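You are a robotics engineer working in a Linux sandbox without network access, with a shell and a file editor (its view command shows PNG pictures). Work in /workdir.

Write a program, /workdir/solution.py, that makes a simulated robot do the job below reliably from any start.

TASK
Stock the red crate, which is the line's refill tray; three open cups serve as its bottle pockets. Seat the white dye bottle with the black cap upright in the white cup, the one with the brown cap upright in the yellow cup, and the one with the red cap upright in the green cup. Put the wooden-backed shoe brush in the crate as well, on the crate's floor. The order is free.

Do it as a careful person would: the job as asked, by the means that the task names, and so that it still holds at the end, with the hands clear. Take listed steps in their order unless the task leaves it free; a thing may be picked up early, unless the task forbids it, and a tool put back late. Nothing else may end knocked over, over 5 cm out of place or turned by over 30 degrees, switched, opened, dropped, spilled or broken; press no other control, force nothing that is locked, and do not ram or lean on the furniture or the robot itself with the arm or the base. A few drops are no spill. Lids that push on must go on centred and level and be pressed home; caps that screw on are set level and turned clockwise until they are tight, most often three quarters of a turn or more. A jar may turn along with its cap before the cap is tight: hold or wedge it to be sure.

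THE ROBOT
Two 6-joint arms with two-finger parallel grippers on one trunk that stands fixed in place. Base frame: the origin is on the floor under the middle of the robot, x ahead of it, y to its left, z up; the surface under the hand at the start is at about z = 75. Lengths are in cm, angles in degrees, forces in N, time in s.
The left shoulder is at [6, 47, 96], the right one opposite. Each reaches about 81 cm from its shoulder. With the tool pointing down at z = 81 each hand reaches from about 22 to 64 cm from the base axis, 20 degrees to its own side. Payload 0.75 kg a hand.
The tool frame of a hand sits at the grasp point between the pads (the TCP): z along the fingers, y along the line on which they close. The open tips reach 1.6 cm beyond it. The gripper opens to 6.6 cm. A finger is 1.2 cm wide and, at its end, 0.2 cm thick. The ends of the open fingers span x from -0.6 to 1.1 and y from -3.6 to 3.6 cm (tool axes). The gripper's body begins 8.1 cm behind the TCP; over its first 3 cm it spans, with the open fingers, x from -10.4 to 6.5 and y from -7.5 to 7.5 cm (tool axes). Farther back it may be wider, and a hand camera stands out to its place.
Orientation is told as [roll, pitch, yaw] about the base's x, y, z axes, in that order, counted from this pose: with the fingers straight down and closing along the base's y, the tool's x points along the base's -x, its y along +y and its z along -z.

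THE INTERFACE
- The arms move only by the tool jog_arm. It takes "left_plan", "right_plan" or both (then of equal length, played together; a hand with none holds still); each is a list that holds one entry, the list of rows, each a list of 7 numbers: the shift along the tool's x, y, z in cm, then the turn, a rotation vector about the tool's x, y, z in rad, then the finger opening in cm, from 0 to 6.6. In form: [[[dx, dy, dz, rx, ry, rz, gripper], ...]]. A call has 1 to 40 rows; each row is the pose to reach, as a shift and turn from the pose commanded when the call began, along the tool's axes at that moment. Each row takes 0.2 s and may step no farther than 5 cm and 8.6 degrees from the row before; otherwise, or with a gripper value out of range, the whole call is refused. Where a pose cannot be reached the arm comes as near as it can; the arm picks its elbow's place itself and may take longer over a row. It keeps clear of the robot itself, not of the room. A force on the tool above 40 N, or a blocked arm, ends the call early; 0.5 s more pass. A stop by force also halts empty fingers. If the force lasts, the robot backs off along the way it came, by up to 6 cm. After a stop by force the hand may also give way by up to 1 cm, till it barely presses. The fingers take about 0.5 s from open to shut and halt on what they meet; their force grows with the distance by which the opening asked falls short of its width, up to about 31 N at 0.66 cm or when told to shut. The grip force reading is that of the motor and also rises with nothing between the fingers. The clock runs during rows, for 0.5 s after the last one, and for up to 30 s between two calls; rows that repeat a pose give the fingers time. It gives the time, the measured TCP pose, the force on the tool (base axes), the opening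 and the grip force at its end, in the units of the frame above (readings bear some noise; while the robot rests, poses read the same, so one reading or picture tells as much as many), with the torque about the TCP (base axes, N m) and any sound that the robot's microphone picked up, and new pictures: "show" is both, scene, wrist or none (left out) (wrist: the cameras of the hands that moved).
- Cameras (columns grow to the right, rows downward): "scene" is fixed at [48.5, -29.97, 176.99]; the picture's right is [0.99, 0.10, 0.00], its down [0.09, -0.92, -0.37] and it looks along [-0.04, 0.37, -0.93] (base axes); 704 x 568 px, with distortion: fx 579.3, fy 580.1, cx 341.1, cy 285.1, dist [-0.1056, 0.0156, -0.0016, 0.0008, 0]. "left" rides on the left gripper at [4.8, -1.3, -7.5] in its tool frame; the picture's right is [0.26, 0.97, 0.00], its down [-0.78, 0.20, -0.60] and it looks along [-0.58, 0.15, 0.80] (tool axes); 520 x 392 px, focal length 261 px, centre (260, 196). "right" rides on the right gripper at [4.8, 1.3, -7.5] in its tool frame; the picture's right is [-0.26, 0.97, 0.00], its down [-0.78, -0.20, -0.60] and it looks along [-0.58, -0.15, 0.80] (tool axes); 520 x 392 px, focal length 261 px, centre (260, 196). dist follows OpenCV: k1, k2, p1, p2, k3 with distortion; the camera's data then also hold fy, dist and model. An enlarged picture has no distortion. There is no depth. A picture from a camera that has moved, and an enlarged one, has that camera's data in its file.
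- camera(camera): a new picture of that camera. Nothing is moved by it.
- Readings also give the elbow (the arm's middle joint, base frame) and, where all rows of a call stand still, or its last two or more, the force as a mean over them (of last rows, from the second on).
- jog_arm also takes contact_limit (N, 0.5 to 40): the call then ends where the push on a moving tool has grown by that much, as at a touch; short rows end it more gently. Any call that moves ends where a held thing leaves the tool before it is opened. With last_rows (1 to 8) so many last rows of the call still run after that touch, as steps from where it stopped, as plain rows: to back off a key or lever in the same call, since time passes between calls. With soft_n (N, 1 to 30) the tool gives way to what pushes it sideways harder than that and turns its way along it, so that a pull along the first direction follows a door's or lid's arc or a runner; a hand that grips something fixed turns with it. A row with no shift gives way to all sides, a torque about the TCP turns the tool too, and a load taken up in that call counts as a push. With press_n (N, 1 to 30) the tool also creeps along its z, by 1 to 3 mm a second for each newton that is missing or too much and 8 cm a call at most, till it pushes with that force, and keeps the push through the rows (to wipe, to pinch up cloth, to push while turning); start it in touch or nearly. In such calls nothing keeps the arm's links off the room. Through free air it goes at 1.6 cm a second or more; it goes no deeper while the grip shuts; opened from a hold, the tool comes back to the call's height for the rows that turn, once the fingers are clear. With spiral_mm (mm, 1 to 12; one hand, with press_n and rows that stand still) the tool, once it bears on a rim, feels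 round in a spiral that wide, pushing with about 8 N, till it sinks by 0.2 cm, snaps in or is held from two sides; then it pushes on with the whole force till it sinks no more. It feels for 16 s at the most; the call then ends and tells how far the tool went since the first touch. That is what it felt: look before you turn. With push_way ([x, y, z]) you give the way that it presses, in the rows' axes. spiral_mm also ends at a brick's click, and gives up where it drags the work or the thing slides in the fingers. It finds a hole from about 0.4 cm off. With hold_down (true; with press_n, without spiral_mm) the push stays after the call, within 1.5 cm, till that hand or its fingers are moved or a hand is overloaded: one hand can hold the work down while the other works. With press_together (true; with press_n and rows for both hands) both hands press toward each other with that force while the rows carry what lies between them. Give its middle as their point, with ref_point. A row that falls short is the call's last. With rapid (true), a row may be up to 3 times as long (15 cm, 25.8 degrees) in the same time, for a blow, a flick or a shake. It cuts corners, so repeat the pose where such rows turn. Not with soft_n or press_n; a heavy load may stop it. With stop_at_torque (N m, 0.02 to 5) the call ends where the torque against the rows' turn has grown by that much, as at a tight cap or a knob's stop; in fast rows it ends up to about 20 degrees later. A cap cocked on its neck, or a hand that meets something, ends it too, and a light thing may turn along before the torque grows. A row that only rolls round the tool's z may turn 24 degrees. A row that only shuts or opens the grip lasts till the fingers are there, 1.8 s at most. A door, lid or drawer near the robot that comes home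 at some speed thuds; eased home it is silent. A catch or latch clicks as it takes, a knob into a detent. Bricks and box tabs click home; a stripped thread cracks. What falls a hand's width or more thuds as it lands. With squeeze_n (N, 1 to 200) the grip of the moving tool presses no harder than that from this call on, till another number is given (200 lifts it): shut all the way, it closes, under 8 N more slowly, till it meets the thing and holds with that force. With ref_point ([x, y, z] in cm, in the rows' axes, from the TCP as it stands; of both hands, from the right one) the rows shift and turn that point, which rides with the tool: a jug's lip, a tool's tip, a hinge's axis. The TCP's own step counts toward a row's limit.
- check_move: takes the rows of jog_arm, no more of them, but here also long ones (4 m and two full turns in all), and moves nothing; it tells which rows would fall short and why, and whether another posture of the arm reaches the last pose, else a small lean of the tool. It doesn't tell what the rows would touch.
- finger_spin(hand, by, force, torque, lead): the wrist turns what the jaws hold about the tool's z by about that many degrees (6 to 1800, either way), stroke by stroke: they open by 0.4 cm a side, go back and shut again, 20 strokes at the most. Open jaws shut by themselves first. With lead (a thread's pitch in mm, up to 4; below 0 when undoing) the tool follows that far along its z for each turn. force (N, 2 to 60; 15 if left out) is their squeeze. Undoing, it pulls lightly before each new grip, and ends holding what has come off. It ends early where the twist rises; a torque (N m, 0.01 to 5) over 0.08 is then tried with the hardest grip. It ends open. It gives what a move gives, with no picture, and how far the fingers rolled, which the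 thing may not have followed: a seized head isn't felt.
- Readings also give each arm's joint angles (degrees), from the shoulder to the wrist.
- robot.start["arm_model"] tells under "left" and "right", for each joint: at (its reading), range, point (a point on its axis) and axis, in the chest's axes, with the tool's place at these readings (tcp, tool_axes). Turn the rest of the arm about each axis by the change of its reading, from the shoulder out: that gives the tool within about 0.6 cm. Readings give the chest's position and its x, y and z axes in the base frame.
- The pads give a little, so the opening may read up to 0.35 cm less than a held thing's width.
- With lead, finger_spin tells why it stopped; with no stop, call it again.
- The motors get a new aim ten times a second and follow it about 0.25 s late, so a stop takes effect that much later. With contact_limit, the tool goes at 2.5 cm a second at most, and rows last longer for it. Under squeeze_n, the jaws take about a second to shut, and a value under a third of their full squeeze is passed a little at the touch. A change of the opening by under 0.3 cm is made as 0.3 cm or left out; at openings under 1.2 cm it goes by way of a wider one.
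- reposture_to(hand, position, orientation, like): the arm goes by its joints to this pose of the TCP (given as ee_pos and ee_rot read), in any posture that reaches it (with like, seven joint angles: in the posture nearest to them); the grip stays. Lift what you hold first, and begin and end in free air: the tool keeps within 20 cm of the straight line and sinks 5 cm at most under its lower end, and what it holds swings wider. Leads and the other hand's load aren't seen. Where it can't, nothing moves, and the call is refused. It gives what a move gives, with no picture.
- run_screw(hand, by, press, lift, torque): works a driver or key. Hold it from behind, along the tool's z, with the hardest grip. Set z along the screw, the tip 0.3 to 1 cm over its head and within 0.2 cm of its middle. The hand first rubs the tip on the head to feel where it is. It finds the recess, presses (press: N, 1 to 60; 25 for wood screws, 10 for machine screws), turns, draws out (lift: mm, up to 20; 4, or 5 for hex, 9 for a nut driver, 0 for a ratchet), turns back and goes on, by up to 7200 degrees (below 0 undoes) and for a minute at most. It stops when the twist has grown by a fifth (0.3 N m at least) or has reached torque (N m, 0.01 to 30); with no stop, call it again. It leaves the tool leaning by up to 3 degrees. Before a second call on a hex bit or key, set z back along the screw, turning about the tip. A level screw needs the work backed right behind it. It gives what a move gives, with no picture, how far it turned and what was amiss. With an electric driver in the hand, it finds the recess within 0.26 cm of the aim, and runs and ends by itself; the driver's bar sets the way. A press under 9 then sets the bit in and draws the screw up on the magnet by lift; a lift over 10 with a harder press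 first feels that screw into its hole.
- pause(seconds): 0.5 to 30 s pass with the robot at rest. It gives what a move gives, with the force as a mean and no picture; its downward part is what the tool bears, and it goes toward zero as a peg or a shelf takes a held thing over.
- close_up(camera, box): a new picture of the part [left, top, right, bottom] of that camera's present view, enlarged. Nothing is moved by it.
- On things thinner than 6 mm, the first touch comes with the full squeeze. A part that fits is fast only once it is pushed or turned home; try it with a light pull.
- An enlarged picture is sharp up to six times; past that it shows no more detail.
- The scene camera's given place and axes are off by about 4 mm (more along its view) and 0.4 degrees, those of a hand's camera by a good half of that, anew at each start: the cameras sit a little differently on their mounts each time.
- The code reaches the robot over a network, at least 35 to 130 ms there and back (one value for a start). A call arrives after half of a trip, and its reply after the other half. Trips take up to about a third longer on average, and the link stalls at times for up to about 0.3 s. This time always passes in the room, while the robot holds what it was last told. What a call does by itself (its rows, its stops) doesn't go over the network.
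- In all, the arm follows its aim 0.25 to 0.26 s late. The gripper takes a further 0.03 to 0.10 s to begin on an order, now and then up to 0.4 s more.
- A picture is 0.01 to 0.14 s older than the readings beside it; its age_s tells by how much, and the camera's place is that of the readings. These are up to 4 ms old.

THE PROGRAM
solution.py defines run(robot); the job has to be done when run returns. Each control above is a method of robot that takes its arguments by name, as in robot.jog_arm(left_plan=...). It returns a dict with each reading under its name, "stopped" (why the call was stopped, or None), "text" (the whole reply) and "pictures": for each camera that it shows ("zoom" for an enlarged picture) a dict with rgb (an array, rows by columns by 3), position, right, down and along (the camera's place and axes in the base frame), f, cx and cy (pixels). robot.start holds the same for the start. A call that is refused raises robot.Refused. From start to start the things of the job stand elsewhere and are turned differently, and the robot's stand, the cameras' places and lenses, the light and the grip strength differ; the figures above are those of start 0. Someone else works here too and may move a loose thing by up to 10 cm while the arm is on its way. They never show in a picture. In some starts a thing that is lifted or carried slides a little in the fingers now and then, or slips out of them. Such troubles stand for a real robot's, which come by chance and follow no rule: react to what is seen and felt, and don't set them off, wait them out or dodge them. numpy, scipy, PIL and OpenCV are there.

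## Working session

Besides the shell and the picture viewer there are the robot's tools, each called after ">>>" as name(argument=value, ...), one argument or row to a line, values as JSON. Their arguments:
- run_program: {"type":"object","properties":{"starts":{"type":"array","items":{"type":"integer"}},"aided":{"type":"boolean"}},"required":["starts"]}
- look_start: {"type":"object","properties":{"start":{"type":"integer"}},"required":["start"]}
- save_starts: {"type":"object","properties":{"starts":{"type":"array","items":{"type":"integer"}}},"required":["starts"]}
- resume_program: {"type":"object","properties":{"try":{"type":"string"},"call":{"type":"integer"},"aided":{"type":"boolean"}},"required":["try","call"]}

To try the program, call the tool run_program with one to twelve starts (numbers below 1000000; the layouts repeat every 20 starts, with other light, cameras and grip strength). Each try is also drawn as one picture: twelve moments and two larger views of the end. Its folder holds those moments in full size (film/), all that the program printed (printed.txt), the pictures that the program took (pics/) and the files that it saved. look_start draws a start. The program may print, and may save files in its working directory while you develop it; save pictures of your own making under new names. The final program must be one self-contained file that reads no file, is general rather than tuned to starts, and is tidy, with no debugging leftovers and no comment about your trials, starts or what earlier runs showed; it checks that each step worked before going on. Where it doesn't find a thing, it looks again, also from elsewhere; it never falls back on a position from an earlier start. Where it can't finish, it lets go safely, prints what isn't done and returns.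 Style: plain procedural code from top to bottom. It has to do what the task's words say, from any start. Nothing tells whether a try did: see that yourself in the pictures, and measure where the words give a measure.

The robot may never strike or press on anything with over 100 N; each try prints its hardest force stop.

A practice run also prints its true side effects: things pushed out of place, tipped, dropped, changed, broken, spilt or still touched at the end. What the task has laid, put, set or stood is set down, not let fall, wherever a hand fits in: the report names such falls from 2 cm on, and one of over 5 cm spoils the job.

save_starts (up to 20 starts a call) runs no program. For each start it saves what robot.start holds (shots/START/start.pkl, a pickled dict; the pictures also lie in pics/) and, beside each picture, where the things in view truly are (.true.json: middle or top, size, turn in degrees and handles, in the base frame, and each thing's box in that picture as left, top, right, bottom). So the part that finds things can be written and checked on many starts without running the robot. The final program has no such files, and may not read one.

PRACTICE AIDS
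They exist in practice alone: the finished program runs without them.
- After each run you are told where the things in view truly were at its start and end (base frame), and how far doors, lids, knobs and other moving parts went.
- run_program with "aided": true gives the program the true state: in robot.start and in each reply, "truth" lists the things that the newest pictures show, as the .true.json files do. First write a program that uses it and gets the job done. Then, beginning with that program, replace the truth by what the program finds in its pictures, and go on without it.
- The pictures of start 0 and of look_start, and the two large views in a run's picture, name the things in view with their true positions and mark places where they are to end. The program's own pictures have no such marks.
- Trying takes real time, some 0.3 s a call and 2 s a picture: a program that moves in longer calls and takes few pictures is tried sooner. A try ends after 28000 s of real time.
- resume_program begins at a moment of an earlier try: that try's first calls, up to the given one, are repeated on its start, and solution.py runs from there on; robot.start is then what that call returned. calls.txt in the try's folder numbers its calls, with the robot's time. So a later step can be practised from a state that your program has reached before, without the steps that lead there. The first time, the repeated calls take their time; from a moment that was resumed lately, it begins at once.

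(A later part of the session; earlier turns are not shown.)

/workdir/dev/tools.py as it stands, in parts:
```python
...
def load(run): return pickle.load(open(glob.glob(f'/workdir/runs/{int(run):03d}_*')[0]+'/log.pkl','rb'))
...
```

```bash
cd /workdir; cat dev/p3_fit.py dev/p5_arm.py
```

```text
# ---------------------------------------------------------------- fitting outlines to pictures

def make_view(picture):
    """A pinhole camera pose and the logarithm of its colours."""
    rgb, f = picture["rgb"], picture["f"]
    centre = np.array([picture["cx"], picture["cy"]], float)
    if "dist" in picture:
        given = np.array([[f, 0, centre[0]], [0, picture.get("fy", f), centre[1]], [0, 0, 1]])
        ideal = np.array([[f, 0, centre[0]], [0, f, centre[1]], [0, 0, 1]])
        rgb = cv2.undistort(rgb, given, np.array(picture["dist"], float), None, ideal)
    axes = turn_by(turn_vector(np.array([picture[k] for k in ("right", "down", "along")]).T))
    smooth = cv2.GaussianBlur(rgb.astype(np.float32), (0, 0), 0.8)
    return {"pose": (np.array(picture["position"], float), axes), "f": f, "centre": centre - 0.5,
            "size": np.array(rgb.shape[1::-1]), "rgb": smooth, "log": np.log(smooth + 20),
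            "screens": []}


def project(view, points):
    local = to_local(view["pose"], points)
    return local[..., :2] / np.maximum(local[..., 2:], 0.5) * view["f"] + view["centre"]


def at_height(view, pixel, z):
    """Where the ray through a pixel meets a level plane."""
    origin, axes = view["pose"]
    ray = axes @ np.append((pixel - view["centre"]) / view["f"], 1)
    return origin + ray * (z - origin[2]) / ray[2]


def sample(image, pixels):
    spots = pixels.reshape(-1, pixels.shape[-2], 2).astype(np.float32)
    values = cv2.remap(image, spots, None, cv2.INTER_LINEAR, borderValue=(np.nan,) * 3)
    return values.reshape(*pixels.shape[:-1], -1)


def in_sight(view, points, screens):
    """Which points lie in the picture with none of the (pose, solid) screens before them."""
    pixels = project(view, points)
    clear = np.all((pixels > 3) & (pixels < view["size"] - 4), axis=1)
    clear &= to_local(view["pose"], points)[:, 2] > 1.5
    clear &= np.isfinite(sample(view["log"], pixels)[:, 0])
    starts = points + 0.15 * unit(view["pose"][0] - points)
    for pose, piece in screens:
        normals, offsets = piece["faces"][:, :3], piece["faces"][:, 3]
        near = to_local(pose, starts) @ normals.T + offsets
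        far = to_local(pose, view["pose"][0]) @ normals.T + offsets
        crossing = near / np.where(np.abs(near - far) < 1e-9, 1e-9, near - far)
        enters = np.where(near > 0, np.where(far > 0, 2, crossing), 0).max(axis=1)
        leaves = np.where((near <= 0) & (far > 0), crossing, 1).min(axis=1)
        clear &= enters > leaves
    return clear


def screens_of(things, but=()):
    return [(pose, piece) for name, pose in things.items() if name not in but for piece in BULK[name]]


def outline(view, name, pose, screens, spacing=4.0):
    """Visible points on the outlines of a thing's pieces, their outward normals and colour keys."""
    found = []
    for piece in SHAPE[name]:
        if piece["key"] is None:
            continue
        corners = to_world(pose, piece["corners"])
        pixels = project(view, corners)
        ring = cv2.convexHull(pixels.astype(np.float32), returnPoints=False)[:, 0]
        a, b = ring, np.roll(ring, -1)
        sides = pixels[b] - pixels[a]
        lengths = np.linalg.norm(sides, axis=1)
        run = np.append(0, np.cumsum(lengths))
        marks = np.linspace(0, run[-1], int(np.clip(run[-1] / spacing, 12, 240)), endpoint=False)
        k = np.minimum(np.searchsorted(run, marks, side="right") - 1, len(ring) - 1)
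        share = ((marks - run[k]) / (lengths[k] + 1e-9))[:, None]
        depth = np.maximum(to_local(view["pose"], corners)[:, 2:], 0.5)
        share = share / depth[b[k]] / (share / depth[b[k]] + (1 - share) / depth[a[k]])
        points = corners[a[k]] * (1 - share) + corners[b[k]] * share
        normals = unit(sides[k, ::-1] * [1, -1])
        own = [(pose, other) for other in SHAPE[name] if other is not piece]
        keep = in_sight(view, points, screens + own + view["screens"])
        if piece["key"] == DARK:
            # A cap is sure to stand out only against its own bottle.
            keep &= ~in_sight(view, points + 8 * unit(points - view["pose"][0]), own)
        found.append(np.c_[points, normals, np.tile(piece["key"], (len(k), 1))][keep])
    found = np.vstack(found)
    return found[:, :3], found[:, 3:5], found[:, 5:]


def contrast(view, pixels, normals, keys, gap):
    """By how much the keyed colour falls from the inside to the outside of an outline."""
    step = sample(view["log"], pixels - gap * normals) - sample(view["log"], pixels + gap * normals)
    return (step * keys).sum(axis=-1)


def best_swing(view, edges, reach, stride, rolls=(0,)):
    """The turn about the camera, of up to reach pixels, that lays an outline best on the picture.

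    Returns the turn in the base frame and a score of at most 1.
    """
    points, normals, keys = (part[::1 + len(part) // 160] for part in edges)
    if len(points) < 8:
        return np.eye(3), 0.0
    steps = np.arange(-np.ceil(reach / stride), np.ceil(reach / stride) + 1) * stride / view["f"]
    swings = np.array(list(itertools.product(steps, steps, np.radians(rolls))))
    turns = turn_by(swings)
    rays = to_local(view["pose"], points) @ turns.transpose(0, 2, 1)
    pixels = rays[..., :2] / rays[..., 2:] * view["f"] + view["centre"]
    fall = contrast(view, pixels, normals, keys, max(1.5, stride))
    scores = np.nan_to_num(np.tanh(fall / 0.4), nan=0.1).mean(axis=1)
    scores -= 0.05 * (swings ** 2).sum(axis=1) / steps[-1] ** 2
    axes = view["pose"][1]
    return axes @ turns[scores.argmax()] @ axes.T, scores.max()


def swung(pose, swing, pivot):
    return pivot + swing @ (pose[0] - pivot), swing @ pose[1]


def find_edges(view, edges, reach):
    """For each outline point: how far along its normal the picture's edge lies, and how sure."""
    points, normals, keys = edges
    offsets = np.arange(-np.ceil(reach) - 1, np.ceil(reach) + 1.5, 0.5)
    fall = contrast(view, project(view, points) + offsets[:, None, None] * normals, normals, keys, 1.5)
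    peak = np.zeros(fall.shape, bool)
    peak[1:-1] = (fall[1:-1] >= fall[:-2]) & (fall[1:-1] > fall[2:])
    fall = np.nan_to_num(fall)
    liking = peak * np.tanh(fall / 0.5) * np.exp(-0.7 * (offsets[:, None] / reach) ** 2)
    k, n = np.clip(liking.argmax(axis=0), 1, len(offsets) - 2), np.arange(len(points))
    before, top, after = fall[k - 1, n], fall[k, n], fall[k + 1, n]
    fine = np.clip((before - after) / np.minimum(2 * (before - 2 * top + after), -1e-6), -0.5, 0.5)
    return offsets[k] + 0.5 * fine, peak[k, n] * np.clip((top - 0.08) / 0.17, 0, 1)


def fit(view, things, loose, reach, camera=(0,) * 6, prior=None):
    """Move things, and the camera, till the outlines lie on the picture's edges.

    loose names the things to match, each with its leeway along and about x, y, z; the rest only
    hide them.  Returns the new poses, the share of each outline that was found, and the view.
    """
    things, view, prior = dict(things), dict(view), {**things, "camera": view["pose"], **(prior or {})}
    names = list(loose) + ["camera"]
    leeway = np.array([*loose.values(), camera], float) * [1, 1, 1, *[np.pi / 180] * 3] + 1e-6
    for span in np.append(np.geomspace(reach, 2.5, 6), [2.5, 2.0]):
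        poses = {**things, "camera": view["pose"]}
        normal = np.diag(leeway.ravel() ** -2)
        pull = normal @ np.concatenate([np.append(prior[n][0] - poses[n][0],
                                                  turn_vector(prior[n][1] @ poses[n][1].T)) for n in names])
        rows, gaps, weights, match = [np.zeros((0, len(pull)))], [[]], [[]], {}
        for k, name in enumerate(loose):
            edges = outline(view, name, things[name], screens_of(things, but=[name]))
            points, normals, _ = edges
            match[name] = 0.0
            if len(points) < 8:
                continue
            gap, weight = find_edges(view, edges, span)
            match[name] = float(np.mean(weight * (np.abs(gap) < 2)))
            local = to_local(view["pose"], points)
            slope = np.c_[normals, -(normals * local[:, :2]).sum(axis=1) / local[:, 2]]
            slope = (slope * view["f"] / local[:, 2:]) @ view["pose"][1].T
            row = np.zeros((len(points), len(pull)))
            row[:, 6 * k:6 * k + 6] = np.c_[slope, np.cross(points - things[name][0], slope)]
            row[:, -6:] = -np.c_[slope, np.cross(points - view["pose"][0], slope)]
            rows.append(row), gaps.append(gap), weights.append(weight)
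        rows, gaps, weights = np.vstack(rows), np.concatenate(gaps), np.concatenate(weights)
        step = np.zeros(len(pull))
        for tolerance in (span, span / 2, span / 3):
            trust = 0.25 * weights / (1 + ((gaps - rows @ step) / tolerance) ** 2) ** 2 / (span / 2) ** 2
            step = np.linalg.solve(normal + (rows.T * trust) @ rows, pull + (rows.T * trust) @ gaps)
        for name, part in zip(names, step.reshape(-1, 6)):
            poses[name] = poses[name][0] + part[:3], turn_by(part[3:]) @ poses[name][1]
        view["pose"] = poses.pop("camera")
        things = poses
    return things, match, view


# ---------------------------------------------------------------- arm geometry and paths

HANDS = ("left", "right")
OTHER = {"left": "right", "right": "left"}
SHOULDER = {"left": np.array([6.0, 47.0, 96.0]), "right": np.array([6.0, -47.0, 96.0])}
UPPER_ARM, FOREARM, WRIST_TO_TCP, ELBOW_OFFSET = 30.58, 30.0, 20.0, 11.3
FINGERS_DOWN = np.diag([-1.0, 1.0, -1.0])
OPEN = 6.6


def aim(bearing, tilt, spin=0.0):
    """Tool axes that lean by tilt from straight down toward a bearing."""
    return turn("ZY", [bearing, -tilt]) @ FINGERS_DOWN @ turn("z", spin)


def bearing_of(hand, position):
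    return heading(position - SHOULDER[hand])


def raised(pose, by):
    return pose[0] + by * UP, pose[1]


def backed(pose, by):
    return pose[0] - by * pose[1][:, 2], pose[1]


def wrist_angles(hand, pose):
    """Forearm roll, wrist pitch and tool roll at a pose; None where the arm can't take it."""
    wrist = backed(pose, WRIST_TO_TCP)[0] - SHOULDER[hand]
    span, out = np.linalg.norm(wrist), flat(wrist) @ unit(flat(pose[0] - SHOULDER[hand]))
    if not 15 < span < UPPER_ARM + FOREARM - 1.0 or out < 12:
        return None
    lean = angle_between(UP, wrist)
    upper = lean - np.degrees(np.arccos((UPPER_ARM ** 2 + span ** 2 - FOREARM ** 2) / (2 * UPPER_ARM * span)))
    fore = lean + np.degrees(np.arccos((FOREARM ** 2 + span ** 2 - UPPER_ARM ** 2) / (2 * FOREARM * span)))
    tool = turn("ZY", [heading(wrist), fore]).T @ pose[1]
    side = np.sign(tool[0, 2]) or 1.0
    roll = heading(side * tool[:, 2]) if abs(tool[1, 2]) > 0.01 else 0.0
    pitch = side * angle_between(UP, tool[:, 2])
    spin = heading((turn("ZY", [roll, pitch]).T @ tool)[:, 0])
    if upper - ELBOW_OFFSET > 67 or fore - upper + ELBOW_OFFSET > 170 or not -100 < pitch < 120:
        return None
    # A nearly straight wrist that also points sideways makes the forearm whirl round.
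    if abs(roll) > (75 if abs(pitch) > 25 else 35) or abs(spin) > 168:
        return None
    return np.array([roll, pitch, spin])


def clearance(points, screens, floor=TABLE):
    """Roughly the least distance from some points to the table and to (pose, solid) pairs."""
    least = points[:, 2].min() - floor
    low, high = points.min(axis=0), points.max(axis=0)
    for pose, piece in screens:
        corners = to_world(pose, piece["corners"])
        if max((corners.min(axis=0) - high).max(), (low - corners.max(axis=0)).max()) < least:
            gaps = to_local(pose, points) @ piece["faces"][:, :3].T + piece["faces"][:, 3]
            least = min(least, gaps.max(axis=1).min())
    return least


def to_polar(hand, pose):
    """Bearing and distance from the shoulder, height, and the tool's angles against that bearing."""
    bearing = bearing_of(hand, pose[0])
    angles = Rotation.from_matrix(turn("z", -bearing) @ pose[1] @ FINGERS_DOWN).as_euler("YXZ", degrees=True)
    return np.array([bearing, np.linalg.norm(flat(pose[0] - SHOULDER[hand])), pose[0][2], *angles])


def from_polar(hand, polar):
    about = turn("z", polar[0])
    position = flat(SHOULDER[hand]) + about[:, 0] * polar[1] + polar[2] * UP
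    return position, about @ turn("YXZ", polar[3:]) @ FINGERS_DOWN


def arc(hand, start, goal, step, inward=0.0, rise=0.0):
    """Poses from start to goal that swing about the shoulder, bowed inward and upward halfway."""
    a, b = to_polar(hand, start), to_polar(hand, goal)
    length = np.linalg.norm(goal[0] - start[0]) + 1.5 * np.hypot(inward, rise)
    turning = np.linalg.norm(b[3:] - a[3:]) + abs(b[0] - a[0])
    count = int(np.ceil(max(1.3 * length / step, 0.7 * turning / step, 1)))
    shares = np.arange(1, count + 1) / count
    shares -= 0.25 * np.sin(2 * np.pi * shares) / (2 * np.pi)
    bow = np.array([0, -inward, rise, 0, 0, 0])
    return [from_polar(hand, a + (b - a) * s + bow * np.sin(np.pi * s)) for s in shares]


def line(start, goal, step):
    """Poses along the straight way from start to goal."""
    spin = turn_vector(goal[1] @ start[1].T)
    turning = np.degrees(np.linalg.norm(spin))
    count = int(np.ceil(max(np.linalg.norm(goal[0] - start[0]) / step, turning / 4, 1)))
    return [(start[0] + (goal[0] - start[0]) * s, turn_by(spin * s) @ start[1])
            for s in np.arange(1, count + 1) / count]


def path_clearance(hand, poses, screens, points=HAND_POINTS, sag=0.0):
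    """The least clearance along some poses; below any margin where one is out of reach."""
    if any(wrist_angles(hand, raised(pose, sag)) is None for pose in poses):
        return -99.0
    return min(clearance(to_world(pose, points), screens) for pose in poses)


def route(hand, start, goal, screens, points=HAND_POINTS, sag=0.0):
    """How to bow the arc between two poses to stay clear of things, or None."""
    best, best_gap = None, 0.8
    enough = min(2.5, path_clearance(hand, [start, goal], screens, points) - 0.3)
    for bow in ((0, 0), (0, 3), (6, 0), (10, 0), (0, 6), (6, 4), (14, 0), (10, 6), (-6, 0), (5, 10), (0, 13)):
        gap = path_clearance(hand, arc(hand, start, goal, 2.5, *bow), screens, points, sag)
        if gap > max(enough, 0.8):
            return bow
        if gap > best_gap:
            best, best_gap = bow, gap
    return best


# ---------------------------------------------------------------- moving the arms

def tool_pose(job, hand):
    reading = job["reading"]
    return np.array(reading[hand + "_ee_pos"]), turn("xyz", reading[hand + "_ee_rot"]) @ FINGERS_DOWN


def opening_of(job, hand):
    return job["reading"][hand + "_gripper_width"]


def follow(job, hand, poses, **limits):
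    """Command a hand through some poses.  Returns why it was stopped, or None."""
    for first in range(0, len(poses), 40):
        part, start = poses[first:first + 40], job["command"][hand]
        rows = [[*to_local(start, position).tolist(), *turn_vector(start[1].T @ axes).tolist(),
                 job["grip"][hand]] for position, axes in part]
        job["reading"] = job["robot"].jog_arm(**{hand + "_plan": [rows]}, show="none", **limits)
        stopped, now = job["reading"]["stopped"], tool_pose(job, hand)
        job["command"][hand] = part[-1]
        if stopped and "row's line" in stopped:
            way = [pose for a, b in zip([start] + part, part) for pose in line(a, b, 0.1)]
            job["command"][hand] = min(way, key=lambda pose: np.linalg.norm(pose[0] - now[0]))
        elif stopped or np.linalg.norm(now[0] - part[-1][0]) > 6:
            job["command"][hand] = now
        if stopped:
            return stopped
    return None


def go_straight(job, hand, goal, step=1.5, **limits):
    return follow(job, hand, line(job["command"][hand], goal, step) + [goal], **limits)


def correct(job, hand, goal, step=1.5, turning=True):
    """Add what the measured pose lacks to the command, since the soft arm trails it."""
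    now, command = tool_pose(job, hand), job["command"][hand]
    target = to_polar(hand, command) + to_polar(hand, goal) - to_polar(hand, now)
    if not turning:
        target[3:] = to_polar(hand, command)[3:]
    return go_straight(job, hand, from_polar(hand, target), step)


def set_grip(job, hand, opening):
    job["grip"][hand] = opening
    follow(job, hand, [job["command"][hand]] * 2)
    return opening_of(job, hand)
```

```bash
cd /workdir; cat dev/p6_handcam.py dev/p7_flow.py dev/p8_aid.py dev/p9_debug.py dev/tools.py dev/env.py; cat /tmp/g.py
```

```text
# ---------------------------------------------------------------- looking with the hand cameras

def blind_out(view, tool, opening):
    """Mark the part of a hand camera's picture that its own fingers cover."""
    mask = np.zeros(view["log"].shape[:2], np.uint8)
    w = opening / 2
    for side in (-1, 1):
        finger = np.vstack([block((-0.6, 1.2), (side * (w - 0.1), side * (w + 0.4)), (1.7,)),
                            block((-2.5, 2.6), (side * (w - 0.1), side * (w + 2.6)), (-3.6,)),
                            block((-2.5, 2.0), (side * w, side * (w + 2.6)), (-6.5,))])
        hull = cv2.convexHull(project(view, to_world(tool, finger)).round().astype(np.int32))
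        cv2.fillConvexPoly(mask, hull, 1)
    view["log"][mask > 0] = np.nan


def arm_screens(tool, opening):
    return [(tool, piece) for piece in hand_solids(opening)]


def hand_view(job, hand):
    """A new picture from a hand's camera, and the tool pose as read at that moment."""
    view = make_view(job["robot"].camera(camera=hand)["pictures"][hand])
    tool = compose(view["pose"], inverse(job["mount"][hand]))
    blind_out(view, tool, opening_of(job, hand))
    view["screens"] = arm_screens(tool_pose(job, OTHER[hand]), opening_of(job, OTHER[hand]))
    return view, tool


def sight(view, name, expected, others, reach, leeway=(1.5, 1.5, 1.5, 4, 4, 4)):
    """The pose of one thing near where it is expected in a hand's picture, and how well it matches."""
    things = {**others, name: expected}
    edges = outline(view, name, expected, screens_of(things, but=[name]))
    swing, _ = best_swing(view, edges, reach, 4, (-4, 0, 4))
    things[name] = swung(expected, swing, view["pose"][0])
    things, match, _ = fit(view, things, {name: leeway}, 14, prior={name: expected})
    return things[name], match[name]


def register(view, things, name):
    """Place a watching camera by the things at rest, then find the carried thing in its picture."""
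    expected = things[name]
    marks = [n for n in things if n == "crate" or n in CUPS]
    edges = [outline(view, n, things[n], screens_of(things, but=[n])) for n in marks]
    swing, _ = best_swing(view, [np.vstack(part) for part in zip(*edges)], 42, 3, (-6, -3, 0, 3, 6))
    prior = {"camera": view["pose"], name: expected}
    view = {**view, "pose": swung(view["pose"], swing.T, view["pose"][0])}
    loose = dict.fromkeys(marks, (0.15, 0.15, 0.02, 0, 0, 0))
    camera = (1.0, 1.0, 1.0, 4, 4, 4)
    _, _, view = fit(view, things, loose, 10, camera, prior)
    edges = outline(view, name, expected, screens_of(things, but=[name]))
    swing, _ = best_swing(view, edges, 22, 2, (-5, 0, 5))
    start = {**things, name: swung(expected, swing, view["pose"][0])}
    return fit(view, start, {**loose, name: (1.5, 1.5, 0.7, 4, 4, 4)}, 6, camera, prior)


def watch_post(job, hand, name, poses, holder):
    """A pose from which a free hand sees a carried thing at some poses, clear of the holding hand."""
    mount, centre = job["mount"][hand], np.mean([pose[0] for pose in poses], axis=0) + 3 * UP
    arm = [screen for tool in holder for screen in arm_screens(tool, OPEN)]
    ray = mount[1] @ unit(np.array([0, -0.33, 1]))
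    blank = {"f": job["lens"]["f"], "centre": job["lens"]["centre"], "size": job["lens"]["size"],
             "log": np.zeros((*job["lens"]["size"][::-1], 3), np.float32), "pose": mount}
    blind_out(blank, (np.zeros(3), np.eye(3)), OPEN)
    posts = []
    for bearing, slope, distance in itertools.product(range(-180, 180, 15), (38, 48, 58), (32, 37, 43)):
        along = aim(bearing, 90 - slope)[:, 2]
        axes = aim(bearing, 72 - slope)
        axes = turn_onto(axes @ ray, along) @ axes
        tool = centre - distance * along - axes @ mount[0], axes
        angles = wrist_angles(hand, tool)
        if angles is None or angles[1] < 30 or abs(angles[2]) > 100 or tool[0][2] < TABLE + 24:
            continue
        if clearance(to_world(tool, HAND_POINTS), arm) < 6:
            continue
        seen = []
        for pose, holding in zip(poses, holder):
            view = {**blank, "pose": compose(tool, mount), "screens": arm_screens(holding, 3.0)}
            things = {**job["things"], name: pose}
            seen += [len(outline(view, n, things[n], screens_of(things, but=[n]))[0])
                     for n in (name, CUP_FOR.get(name, "crate"))]
        posts.append((np.log(np.array(seen) + 1).mean(), tool))
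    return [tool for _, tool in sorted(posts, key=lambda post: -post[0])]


# ---------------------------------------------------------------- choosing grasps and places

CAP_GRIP, BRUSH_GRIP = 14.2, 3.3
SAG = 3.0
TRAVEL_HEIGHT = TABLE + 24
STANDOFF = 7.0
CRATE_TOP = TABLE + CRATE_HEIGHT


def parking(hand):
    position = SHOULDER[hand] + turn("z", 25 if hand == "left" else -25) @ [20.0, 0, 14]
    return position, aim(bearing_of(hand, position), 10)


def approach(grasp):
    """The poses above and just short of a grasp."""
    near = backed(grasp, STANDOFF)
    return raised(near, max(TRAVEL_HEIGHT - near[0][2], 2)), near


def lifted(tool, pose, name):
    """The tool pose that holds a thing just above the crate's rim."""
    return raised(tool, CRATE_TOP + 3.5 - to_world(pose, THING_POINTS[name])[:, 2].min())


def free_way(job, hand, name, tool, pose):
    """The least clearance of a hand that comes to a thing at a pose and lifts it, or the reverse."""
    screens = screens_of(job["things"], but=[name])
    above, near = approach(tool)
    if wrist_angles(hand, raised(lifted(tool, pose, name), SAG)) is None:
        return -99.0
    poses = line(above, near, 4) + line(near, tool, 2.5) + line(tool, lifted(tool, pose, name), 4)
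    return path_clearance(hand, poses, screens)


def bottle_plans(job, name):
    """Ways to take a standing bottle by its cap and seat it, as (cost, hand, grasp, seat)."""
    things, plans = job["things"], []
    seat = raised(things[CUP_FOR[name]], CUP_FLOOR)
    for hand, tilt in itertools.product(HANDS, range(30, 70, 5)):
        tools = [(p[0] + CAP_GRIP * UP, aim(bearing_of(hand, p[0]), tilt)) for p in (things[name], seat)]
        gap = min(free_way(job, hand, name, tool, pose) for tool, pose in zip(tools, (things[name], seat)))
        if gap > 1.0:
            plans.append((tilt / 10 - min(gap, 3), hand, tools[0], seat))
    return plans


def brush_plans(job):
    """Ways to take the brush across its back and lay it on the crate's floor."""
    things, plans = job["things"], []
    brush, crate = things["brush"], things["crate"]
    screens = screens_of(things, but=["brush"])
    spots = []
    for along, across, skew in itertools.product(np.arange(-7.5, 8, 1.5), np.arange(-8, 8.1, 0.5), (-8, 0, 8)):
        spot = compose(crate, (np.array([along, across, CRATE_FLOOR]), turn("z", skew)))
        spots.append((clearance(to_world(spot, THING_POINTS["brush"]), screens, floor=0), along, skew, spot))
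    spots = [max(group, key=lambda spot: spot[0]) for _, group in
             itertools.groupby(sorted(spots, key=lambda spot: spot[1:3]), key=lambda spot: spot[1:3])]
    for hand, end, tilt, shift in itertools.product(HANDS, (0, 180), (0, 8, 16, 24), (0, 1.5, 3)):
        grasp = turn("z", end) @ [-shift, 0, BRUSH_GRIP], aim(end, tilt)
        pick_gap = free_way(job, hand, "brush", compose(brush, grasp), brush)
        if pick_gap < 0.8:
            continue
        for (room, _, _, spot), about in itertools.product(spots, (0, 180)):
            spot = spot[0], spot[1] @ turn("z", about)
            if room > 1.0:
                gap = min(room, free_way(job, hand, "brush", compose(spot, grasp), spot))
                if gap > 0:
                    cost = tilt / 60 + shift / 8 - min(gap, 2) - min(pick_gap, 1.5) - min(room, 3) / 4
                    plans.append((cost, hand, compose(brush, grasp), spot))
    return plans


# ---------------------------------------------------------------- taking and putting

def travel(job, hand, goal, name=None, held=None):
    """Swing a hand, with what it holds, to a pose above the things."""
    now = tool_pose(job, hand)
    screens = screens_of(job["things"], but=[name]) + arm_screens(tool_pose(job, OTHER[hand]), OPEN)
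    points = np.vstack([HAND_POINTS, to_world(held, THING_POINTS[name])]) if name else HAND_POINTS
    start = from_polar(hand, to_polar(hand, now))
    bow = route(hand, start, goal, screens, points, SAG - 1 if name else 0)
    debug("travel", hand, goal[0], bow)
    if bow is None:
        return False
    if name in CUP_FOR:
        goal = raised(goal, 1.5)
    return follow(job, hand, arc(hand, job["command"][hand], goal, 2.2 if name else 3.5, *bow)) is None


def withdraw(job, hand):
    """Take an open hand back along its fingers and up."""
    now = tool_pose(job, hand)
    if now[0][2] < TRAVEL_HEIGHT - 1:
        axes = job["command"][hand][1]
        above, near = approach(raised((now[0], axes), 1.5))
        follow(job, hand, line(job["command"][hand], near, 1.5) + line(near, above, 3))


def park(job, hand):
    if np.linalg.norm(job["command"][hand][0] - parking(hand)[0]) > 1:
        withdraw(job, hand)
        travel(job, hand, parking(hand))


def take(job, hand, name, tool):
    """Steer the open hand onto a thing by its own camera and grip it.

    Returns the thing's pose in the tool frame, or None where it isn't gripped.
    """
    others = {n: pose for n, pose in job["things"].items() if n != name}
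    pose = job["things"][name]
    grasp = compose(inverse(pose), tool)
    above, near = approach(tool)
    if not travel(job, hand, above) or go_straight(job, hand, near, 2.5):
        return None
    for look, back in enumerate((3.0, 0, 0, 0, 0, 0)):
        view, now = hand_view(job, hand)
        pose, match = sight(view, name, pose, others, 60 if look == 0 else 24)
        goal = compose(pose, grasp)
        if name in CUP_FOR:
            goal = goal[0], tool[1]
        error = to_local(now, goal[0])
        debug("take", name, back, "match", round(match, 2), "error", error, pose=(name, pose), view=view)
        if match < 0.4:
            return None
        if look > 1 and np.all(np.abs(error) < (0.3, 0.3, 0.45)):
            break
        if correct(job, hand, backed(goal, back), turning=name not in CUP_FOR and look < 2):
            return None
    width = set_grip(job, hand, 0.0)
    debug("width", width)
    if abs(width - (2.7 if name in CUP_FOR else BRUSH_WIDTH)) > 0.55:
        set_grip(job, hand, OPEN)
        return None
    return compose(inverse(now), pose)


def levelled(hand, tool, axis):
    """Tool axes that bring a held bottle's axis upright by the wrist's pitch and roll alone."""
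    across = turn("z", bearing_of(hand, tool[0]))[:, 1]
    wanted = turn_vector(turn_onto(axis, UP))
    pitch, roll, _ = np.linalg.lstsq(np.c_[across, tool[1][:, 2], axis], wanted, rcond=0.05)[0]
    return turn_by(pitch * across) @ turn_by(roll * tool[1][:, 2]) @ tool[1]


def holding_pose(hand, name, held, spot):
    """The tool pose that has a held thing at a spot."""
    if name not in CUP_FOR:
        return compose(spot, inverse(held))
    axis = held[1][:, 2]
    axes = aim(bearing_of(hand, spot[0]), angle_between(axis, -UP), -heading(-axis))
    return spot[0] - axes @ held[0], axes


def put(job, hand, name, held, spot):
    """Lift the held thing, carry it over its spot, and lower it there under the other hand's eye."""
    watcher, things = OTHER[hand], job["things"]
    now = tool_pose(job, hand)
    rise = lifted(now, things[name], name)[0][2] - now[0][2] + (SAG if name in CUP_FOR else 1.5)
    if go_straight(job, hand, raised((now[0], job["command"][hand][1]), rise), 1.5):
        return False
    view, now = hand_view(job, hand)
    pose, match = sight(view, name, compose(now, held), {}, 20)
    debug("lifted", name, "match", round(match, 2), "slid", compose(inverse(now), pose)[0] - held[0], pose=(name, pose), view=view)
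    if match > 0.4:
        held = compose(inverse(now), pose)
    down = holding_pose(hand, name, held, spot)
    over = lifted(down, spot, name)
    hover = over[0][2] - down[0][2]
    posts = watch_post(job, watcher, name, [raised(spot, hover), raised(spot, 3)], [over, raised(down, 3)])
    if not any(travel(job, watcher, post) for post in posts[:5]):
        return False
    if not travel(job, hand, raised(over, 1), name, held):
        return False
    height = hover
    for look in range(12):
        view, _ = hand_view(job, watcher)
        now = tool_pose(job, hand)
        seen, match, view = register(view, {**things, name: compose(now, held)}, name)
        pose = seen[name]
        target = raised(seen[CUP_FOR[name]], CUP_FLOOR) if name in CUP_FOR else spot
        error = target[0] - pose[0]
        debug("put", name, {n: round(m, 2) for n, m in match.items()}, "error", error, "tilt", round(angle_between(pose[1][:, 2], UP), 1), pose=(name, pose), view=view, things=seen, target=target)
        if -error[2] < 0.6:
            break
        axes = levelled(hand, now, pose[1][:, 2]) if name in CUP_FOR else target[1] @ pose[1].T @ now[1]
        centred = np.linalg.norm(flat(error)) < 0.4
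        if look == 0:
            height = hover - 1.5
        elif centred or height < 7:
            height = 5.0 if height > 7 else -1.2
        position = now[0] + error + height * UP + (axes @ now[1].T - np.eye(3)) @ (now[0] - pose[0])
        if height > 0:
            stopped = correct(job, hand, (position, axes), 1.2)
        else:
            stopped = go_straight(job, hand, (job["command"][hand][0] + position - now[0], job["command"][hand][1]), 0.5, contact_limit=7)
        if stopped and "left the tool" in stopped:
            return False
    set_grip(job, hand, OPEN)
    return True


def run(robot):
    start = robot.start
    job = {"robot": robot, "reading": start, "grip": dict.fromkeys(HANDS, OPEN), "things": {}}
    views = {hand: make_view(start["pictures"][hand]) for hand in HANDS}
    job["command"] = {hand: tool_pose(job, hand) for hand in HANDS}
    job["mount"] = {hand: compose(inverse(tool_pose(job, hand)), views[hand]["pose"]) for hand in HANDS}
    job["lens"] = views["left"]
    todo = ["brush", "black bottle", "brown bottle", "red bottle"]
    for attempt in range(8):
        for hand in HANDS:
            park(job, hand)
        survey(job)
        if not todo:
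            break
        name = todo[0]
        if angle_between(job["things"][name][1][:, 2], UP) > 10 or job["things"][name][0][2] > TABLE + 1:
            todo.remove(name)
            continue
        plans = brush_plans(job) if name == "brush" else bottle_plans(job, name)
        if not plans:
            debug("no plan", name)
            todo.append(todo.pop(0))
            continue
        cost, hand, tool, spot = min(plans, key=lambda plan: plan[0])
        debug("plan", name, round(cost, 2), hand, to_polar(hand, tool), spot[0], round(heading(spot[1][:, 0])))
        held = take(job, hand, name, tool)
        if held is not None and put(job, hand, name, held, spot):
            todo.remove(name)
        set_grip(job, hand, OPEN)

def survey(job):
    r = job["robot"].camera(camera="scene")
    T = true_things(r["truth"])
    rng = np.random.default_rng(int(job["reading"]["clock"] * 10))
    for n, p in T.items():
        if n in job["things"] and np.linalg.norm(p[0] - job["things"][n][0]) > 1: debug("CHANGED", n, job["things"][n][0], p[0], "tilt", angle_between(p[1][:, 2], UP))
    job["things"].update(T)
    if not job.get("zoomed"):
        job["zoomed"] = True
        view = make_view(r["pictures"]["scene"])
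        for n, half in (("crate", 125), ("brush", 70), ("brown bottle", 70), ("red bottle", 70)):
            u = project(view, T[n][0] + 7 * UP)
            job["robot"].close_up(camera="scene", box=[int(max(0, u[0] - half * 1.24)), int(max(0, u[1] - half)), int(min(704, u[0] + half * 1.24)), int(min(568, u[1] + half))])

import pickle, time, traceback
np.set_printoptions(precision=2, suppress=True, linewidth=200)
NAMES={'black dye bottle':'black bottle','brown dye bottle':'brown bottle','red dye bottle':'red bottle','shoe brush':'brush','reject crate':'crate','mixing cup':'white cup','batch cup':'yellow cup','used glue cup':'green cup'}
def true_things(tr):
    T={t['name']:t for t in tr}; out={}
    for n,m in NAMES.items():
        if n not in T: continue
        t=T[n]; c=np.array(t['centre'],float)
        if 'bottle' in n:
            ax=unit(np.array(T[n+' cap']['centre'])-c) if n+' cap' in T and t['tilt']>0 else UP
            out[m]=(c-7.4*ax,turn_onto(UP,ax))
        else: out[m]=(c-UP*t['size'][2]/2,turn('z',t['yaw'])@turn('x',t['tilt'] if t['tilt']>20 else 0))
    for n,m in {'mix cup':'white cup','mixed cup':'yellow cup','dirty cup':'green cup'}.items():
        if n in T and m not in out: out[m]=(np.array(T[n]['top'])-0.4*UP,np.eye(3))
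    return out
DBG = {"calls": [], "views": [], "n": 0, "truth": None, "clock": 0}
class Spy:
    def __init__(s, robot): s.r = robot; s.start = robot.start; DBG["calls"].append(("start", {}, robot.start))
    def __getattr__(s, k):
        def f(**kw):
            r = getattr(s.r, k)(**kw); DBG["n"] += 1
            DBG["calls"].append((k, kw, r)); DBG["clock"] = r.get("clock", DBG["clock"])
            if r.get("truth") and r.get("pictures"): DBG["truth"] = r["truth"]
            if r.get("stopped"): debug("STOP", r["stopped"][:110])
            for key in r:
                if "sound" in key or "heard" in key: debug("SOUND", key, r[key])
            return r
        return f
def debug(*a, pose=None, view=None, things=None, target=None):
    extra = ""
    if pose and DBG["truth"]:
        T = true_things(DBG["truth"])
        if pose[0] in T:
            t = T[pose[0]]
            extra = f" | off {pose[1][0] - t[0]} ax {np.degrees(np.cross(t[1][:, 2], pose[1][1][:, 2])[:2]).round(1)}"
    if view is not None:
        DBG["views"].append({"n": DBG["n"], "tag": a[0], "pose": view["pose"], "screens": view["screens"], "things": things or dict([pose]), "name": pose[0] if pose else None})
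        extra += f" v{len(DBG['views']) - 1}"
    DBG["out"].write(f"{DBG['n']} {DBG['clock']:.0f}s " + " ".join(str(x) for x in a).replace("np.float64", "") + extra + "\n"); DBG["out"].flush()
_run = run
def run(robot):
    DBG["out"] = open("out.txt", "w")
    try: _run(Spy(robot))
    finally:
        DBG["out"].close(); DBG.pop("out"); pickle.dump(DBG, open("log.pkl", "wb"))
import pickle, sys, json, glob, os
sys.path.insert(0,'/workdir/dev')
from mont import mont
np.set_printoptions(precision=2, suppress=True, linewidth=200)
_s=open('/workdir/dev/p9_debug.py').read(); exec(_s[_s.index('NAMES='):_s.index('DBG =')])
def debug(*a,**k): pass
def load(run): return pickle.load(open(glob.glob(f'/workdir/runs/{int(run):03d}_*')[0]+'/log.pkl','rb'))
def draw(view,things,names=None,scale=1,gamma=0.8):
    im=(255*(np.clip(view['rgb'][:,:,::-1],0,255)/255)**gamma).astype(np.uint8)
    im=cv2.resize(im,None,fx=scale,fy=scale,interpolation=cv2.INTER_CUBIC)
    for n in names or things:
        e=outline(view,n,things[n],screens_of(things,but=[n]))
        if len(e[0])==0: continue
        g,w=find_edges(view,e,2.0)
        for u,ok in zip(project(view,e[0]),(w>0.4)&(np.abs(g)<2)):
            cv2.circle(im,tuple(np.round(((u+0.5)*scale-0.5)*16).astype(int).tolist()),16,(0,255,0) if ok else (255,0,255),-1,cv2.LINE_AA,4)
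    return im
import glob
for f in sorted(glob.glob('/workdir/dev/p[1-7]_*.py'))+['/workdir/dev/tools.py']: exec(open(f).read())
exec(open('dev/env.py').read()); import time
for i in (0,7,9,13,16,8):
    s=pickle.load(open(f'shots/{i}/start.pkl','rb'))
    tr=sum([json.load(open(f'shots/{i}/pics/000_{c}.true.json'))['things'] for c in ('scene','left','right')],[])
    job={'things':true_things(tr),'reading':s}
    for name in ['brush',*CUP_FOR]:
        t=time.time()
        plans = brush_plans(job) if name == "brush" else bottle_plans(job, name)
        if not plans: print(i,name,'none'); continue
        cost, hand, tool, spot = min(plans, key=lambda plan: plan[0])
        print(i,name,len(plans),round(cost,2),hand,to_polar(hand,tool),to_local(job['things']['crate'],spot[0]),round(heading(spot[1][:,0])),'%.1fs'%(time.time()-t))
        job['things'][name]=spot
```

View /workdir/start0/pics/000_scene.png

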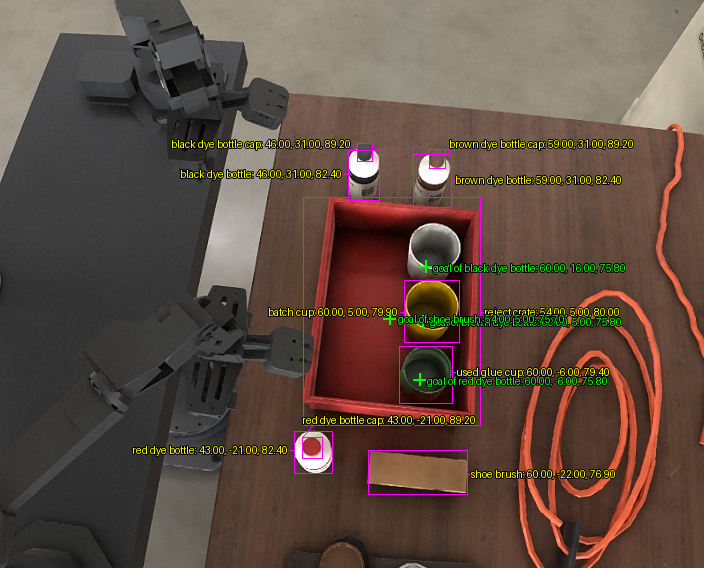

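```bash
cd /workdir; ls runs my shots/0/pics; cat shots/0/pics/000_scene.true.json | python3 -c "
import json,sys
d=json.load(sys.stdin)
for t in d['things']: print(t)
"; ls runs/007*; cat dev/e4.py
```

```text
my:
a.png
b.png
scene0.png
scene1.png
scene2.png
scene3.png
scene4.png

runs:
002_start0
003_start0
004_start0
005_start0
006_start0
007_start0

shots/0/pics:
000_left.json
000_left.png
000_left.true.json
000_right.json
000_right.png
000_right.true.json
000_scene.json
000_scene.png
000_scene.true.json
{'name': 'black dye bottle', 'centre': [46.0, 31.0, 82.4], 'size': [5.6, 5.5, 14.8], 'yaw': -90.0, 'tilt': 0, 'foot_top_z': [75.0, 89.8], 'box': [348, 150, 379, 200]}
{'name': 'mix cup', 'top': [60.0, 16.0, 75.8], 'size': [5.6, 5.6], 'yaw': -90.0}
{'name': 'brown dye bottle', 'centre': [59.0, 31.0, 82.4], 'size': [5.6, 5.5, 14.8], 'yaw': -90.0, 'tilt': 0, 'foot_top_z': [75.0, 89.8], 'box': [413, 154, 451, 207]}
{'name': 'mixed cup', 'top': [60.0, 5.0, 75.8], 'size': [5.6, 5.6], 'yaw': -90.0}
{'name': 'red dye bottle', 'centre': [43.0, -21.0, 82.4], 'size': [5.6, 5.5, 14.8], 'yaw': -90.0, 'tilt': 0, 'foot_top_z': [75.0, 89.8], 'box': [294, 431, 332, 473]}
{'name': 'dirty cup', 'top': [60.0, -6.0, 75.8], 'size': [5.5, 5.5], 'yaw': -90.0}
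{'name': 'shoe brush', 'centre': [60.0, -22.0, 76.9], 'size': [16.0, 5.2, 3.8], 'yaw': 0.0, 'tilt': 0, 'foot_top_z': [75.0, 78.8], 'box': [368, 450, 467, 494]}
{'name': 'reject crate', 'centre': [54.0, 5.0, 80.0], 'size': [36.0, 26.0, 10.0], 'yaw': -90.0, 'tilt': 0, 'foot_top_z': [75.0, 85.0], 'box': [303, 197, 480, 425]}
{'name': 'red dye bottle cap', 'centre': [43.0, -21.0, 89.2], 'size': [2.8, 2.7, 1.9], 'yaw': -90.0, 'tilt': 0, 'foot_top_z': [88.2, 90.1], 'box': [302, 437, 322, 458]}
{'name': 'black dye bottle cap', 'centre': [46.0, 31.0, 89.2], 'size': [2.8, 2.7, 1.9], 'yaw': -90.0, 'tilt': 0, 'foot_top_z': [88.2, 90.1], 'box': [357, 143, 372, 161]}
{'name': 'used glue cup', 'centre': [60.0, -6.0, 79.4], 'size': [8.0, 8.0, 8.0], 'yaw': -90.0, 'tilt': 0, 'foot_top_z': [75.4, 83.4], 'box': [399, 346, 452, 403]}
{'name': 'batch cup', 'centre': [60.0, 5.0, 79.9], 'size': [9.0, 8.8, 9.0], 'yaw': -90.0, 'tilt': 0, 'foot_top_z': [75.4, 84.4], 'box': [404, 280, 459, 342]}
{'name': 'brown dye bottle cap', 'centre': [59.0, 31.0, 89.2], 'size': [2.8, 2.7, 1.9], 'yaw': -90.0, 'tilt': 0, 'foot_top_z': [88.2, 90.1], 'box': [429, 149, 445, 168]}
calls.txt
film
film.png
out.txt
pics
printed.txt
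solution.py
C = {}
def cmd(robot, hand, dp, R=None, g=6.6, n=1, hold=0, tag="", **kw):
    p0, R0 = C[hand]; R = R0 if R is None else R
    d = R0.T @ np.array(dp, float); rv = Rot.from_matrix(R0.T @ R).as_rotvec()
    rows = [[*map(float, d * min(1, k / n)), *map(float, rv * min(1, k / n)), g] for k in range(1, n + 1 + hold)]
    r = note(robot.jog_arm(**{hand + "_plan": [rows]}, show="none", **kw))
    C[hand] = (p0 + dp, R); show(hand, f"{tag} {np.array(dp)}")
def show(hand, tag):
    p, R = pose(hand); r = S["last"]
    OUT.write(f"{tag:28s} t={r['clock']} p={p} e={p - C[hand][0]} r={np.degrees(Rot.from_matrix(R @ C[hand][1].T).as_rotvec()).round(1)} F={r[hand + '_contact_force']} {r['stopped'] or ''}\n")
def run(robot):
    global OUT
    OUT = open("out.txt", "w")
    note(robot.start, "start")
    h = "left"
    p, R = pose(h); C[h] = (p + [0, 0, .1], DOWN)
    b = np.array([59, 31, 89.2]); az = radial(h, b); R = aim(45, az)
    cmd(robot, h, b - 7 * R[:, 2] + [0, 0, 10] - C[h][0], R, n=14, tag="over")
    cmd(robot, h, [0, 0, -10], n=5, tag="pre")
    for k in range(2): note(robot.pause(seconds=0.7)); show(h, "pause")
    for k in range(2): cmd(robot, h, [0, 0, 0], n=2, tag="still")
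    for d in ([.2, 0, 0],) * 3 + ([-.2, 0, 0],) * 4 + ([0, .2, 0],) * 3 + ([0, -.2, 0],) * 3 + ([0, 0, .3],) * 4 + ([0, 0, -.3],) * 4:
        cmd(robot, h, d, tag="step")
    cmd(robot, h, b - C[h][0], n=6, tag="at")
    note(robot.pause(seconds=0.7)); show(h, "pause")
    cmd(robot, h, b - pose(h)[0], tag="fix")
    cmd(robot, h, [0, 0, 0], n=2, tag="still")
    cmd(robot, h, [0, 0, 0], g=0, n=2, tag="grip")
    for k in range(5): cmd(robot, h, [0, 0, 1], g=0, tag="lift")
    cmd(robot, h, [0, 0, 15], g=0, n=6, tag="lift")
    note(robot.pause(seconds=0.7)); show(h, "pause")
    cmd(robot, h, [0, 0, 0], g=0, n=2, tag="still")
    for d in ([0, 0, -5], [0, 0, -5], [-5, 0, 0], [5, 0, 0]) + ([.2, 0, 0],) * 2 + ([-.2, 0, 0],) * 4 + ([0, .2, 0],) * 3 + ([0, -.2, 0],) * 3:
        cmd(robot, h, d, g=0, n=3, tag="step")
    for k in range(10): cmd(robot, h, [0, 0, -1], g=0, tag="down")
    cmd(robot, h, [0, 0, 0], n=2, tag="open")
    OUT.close()
```

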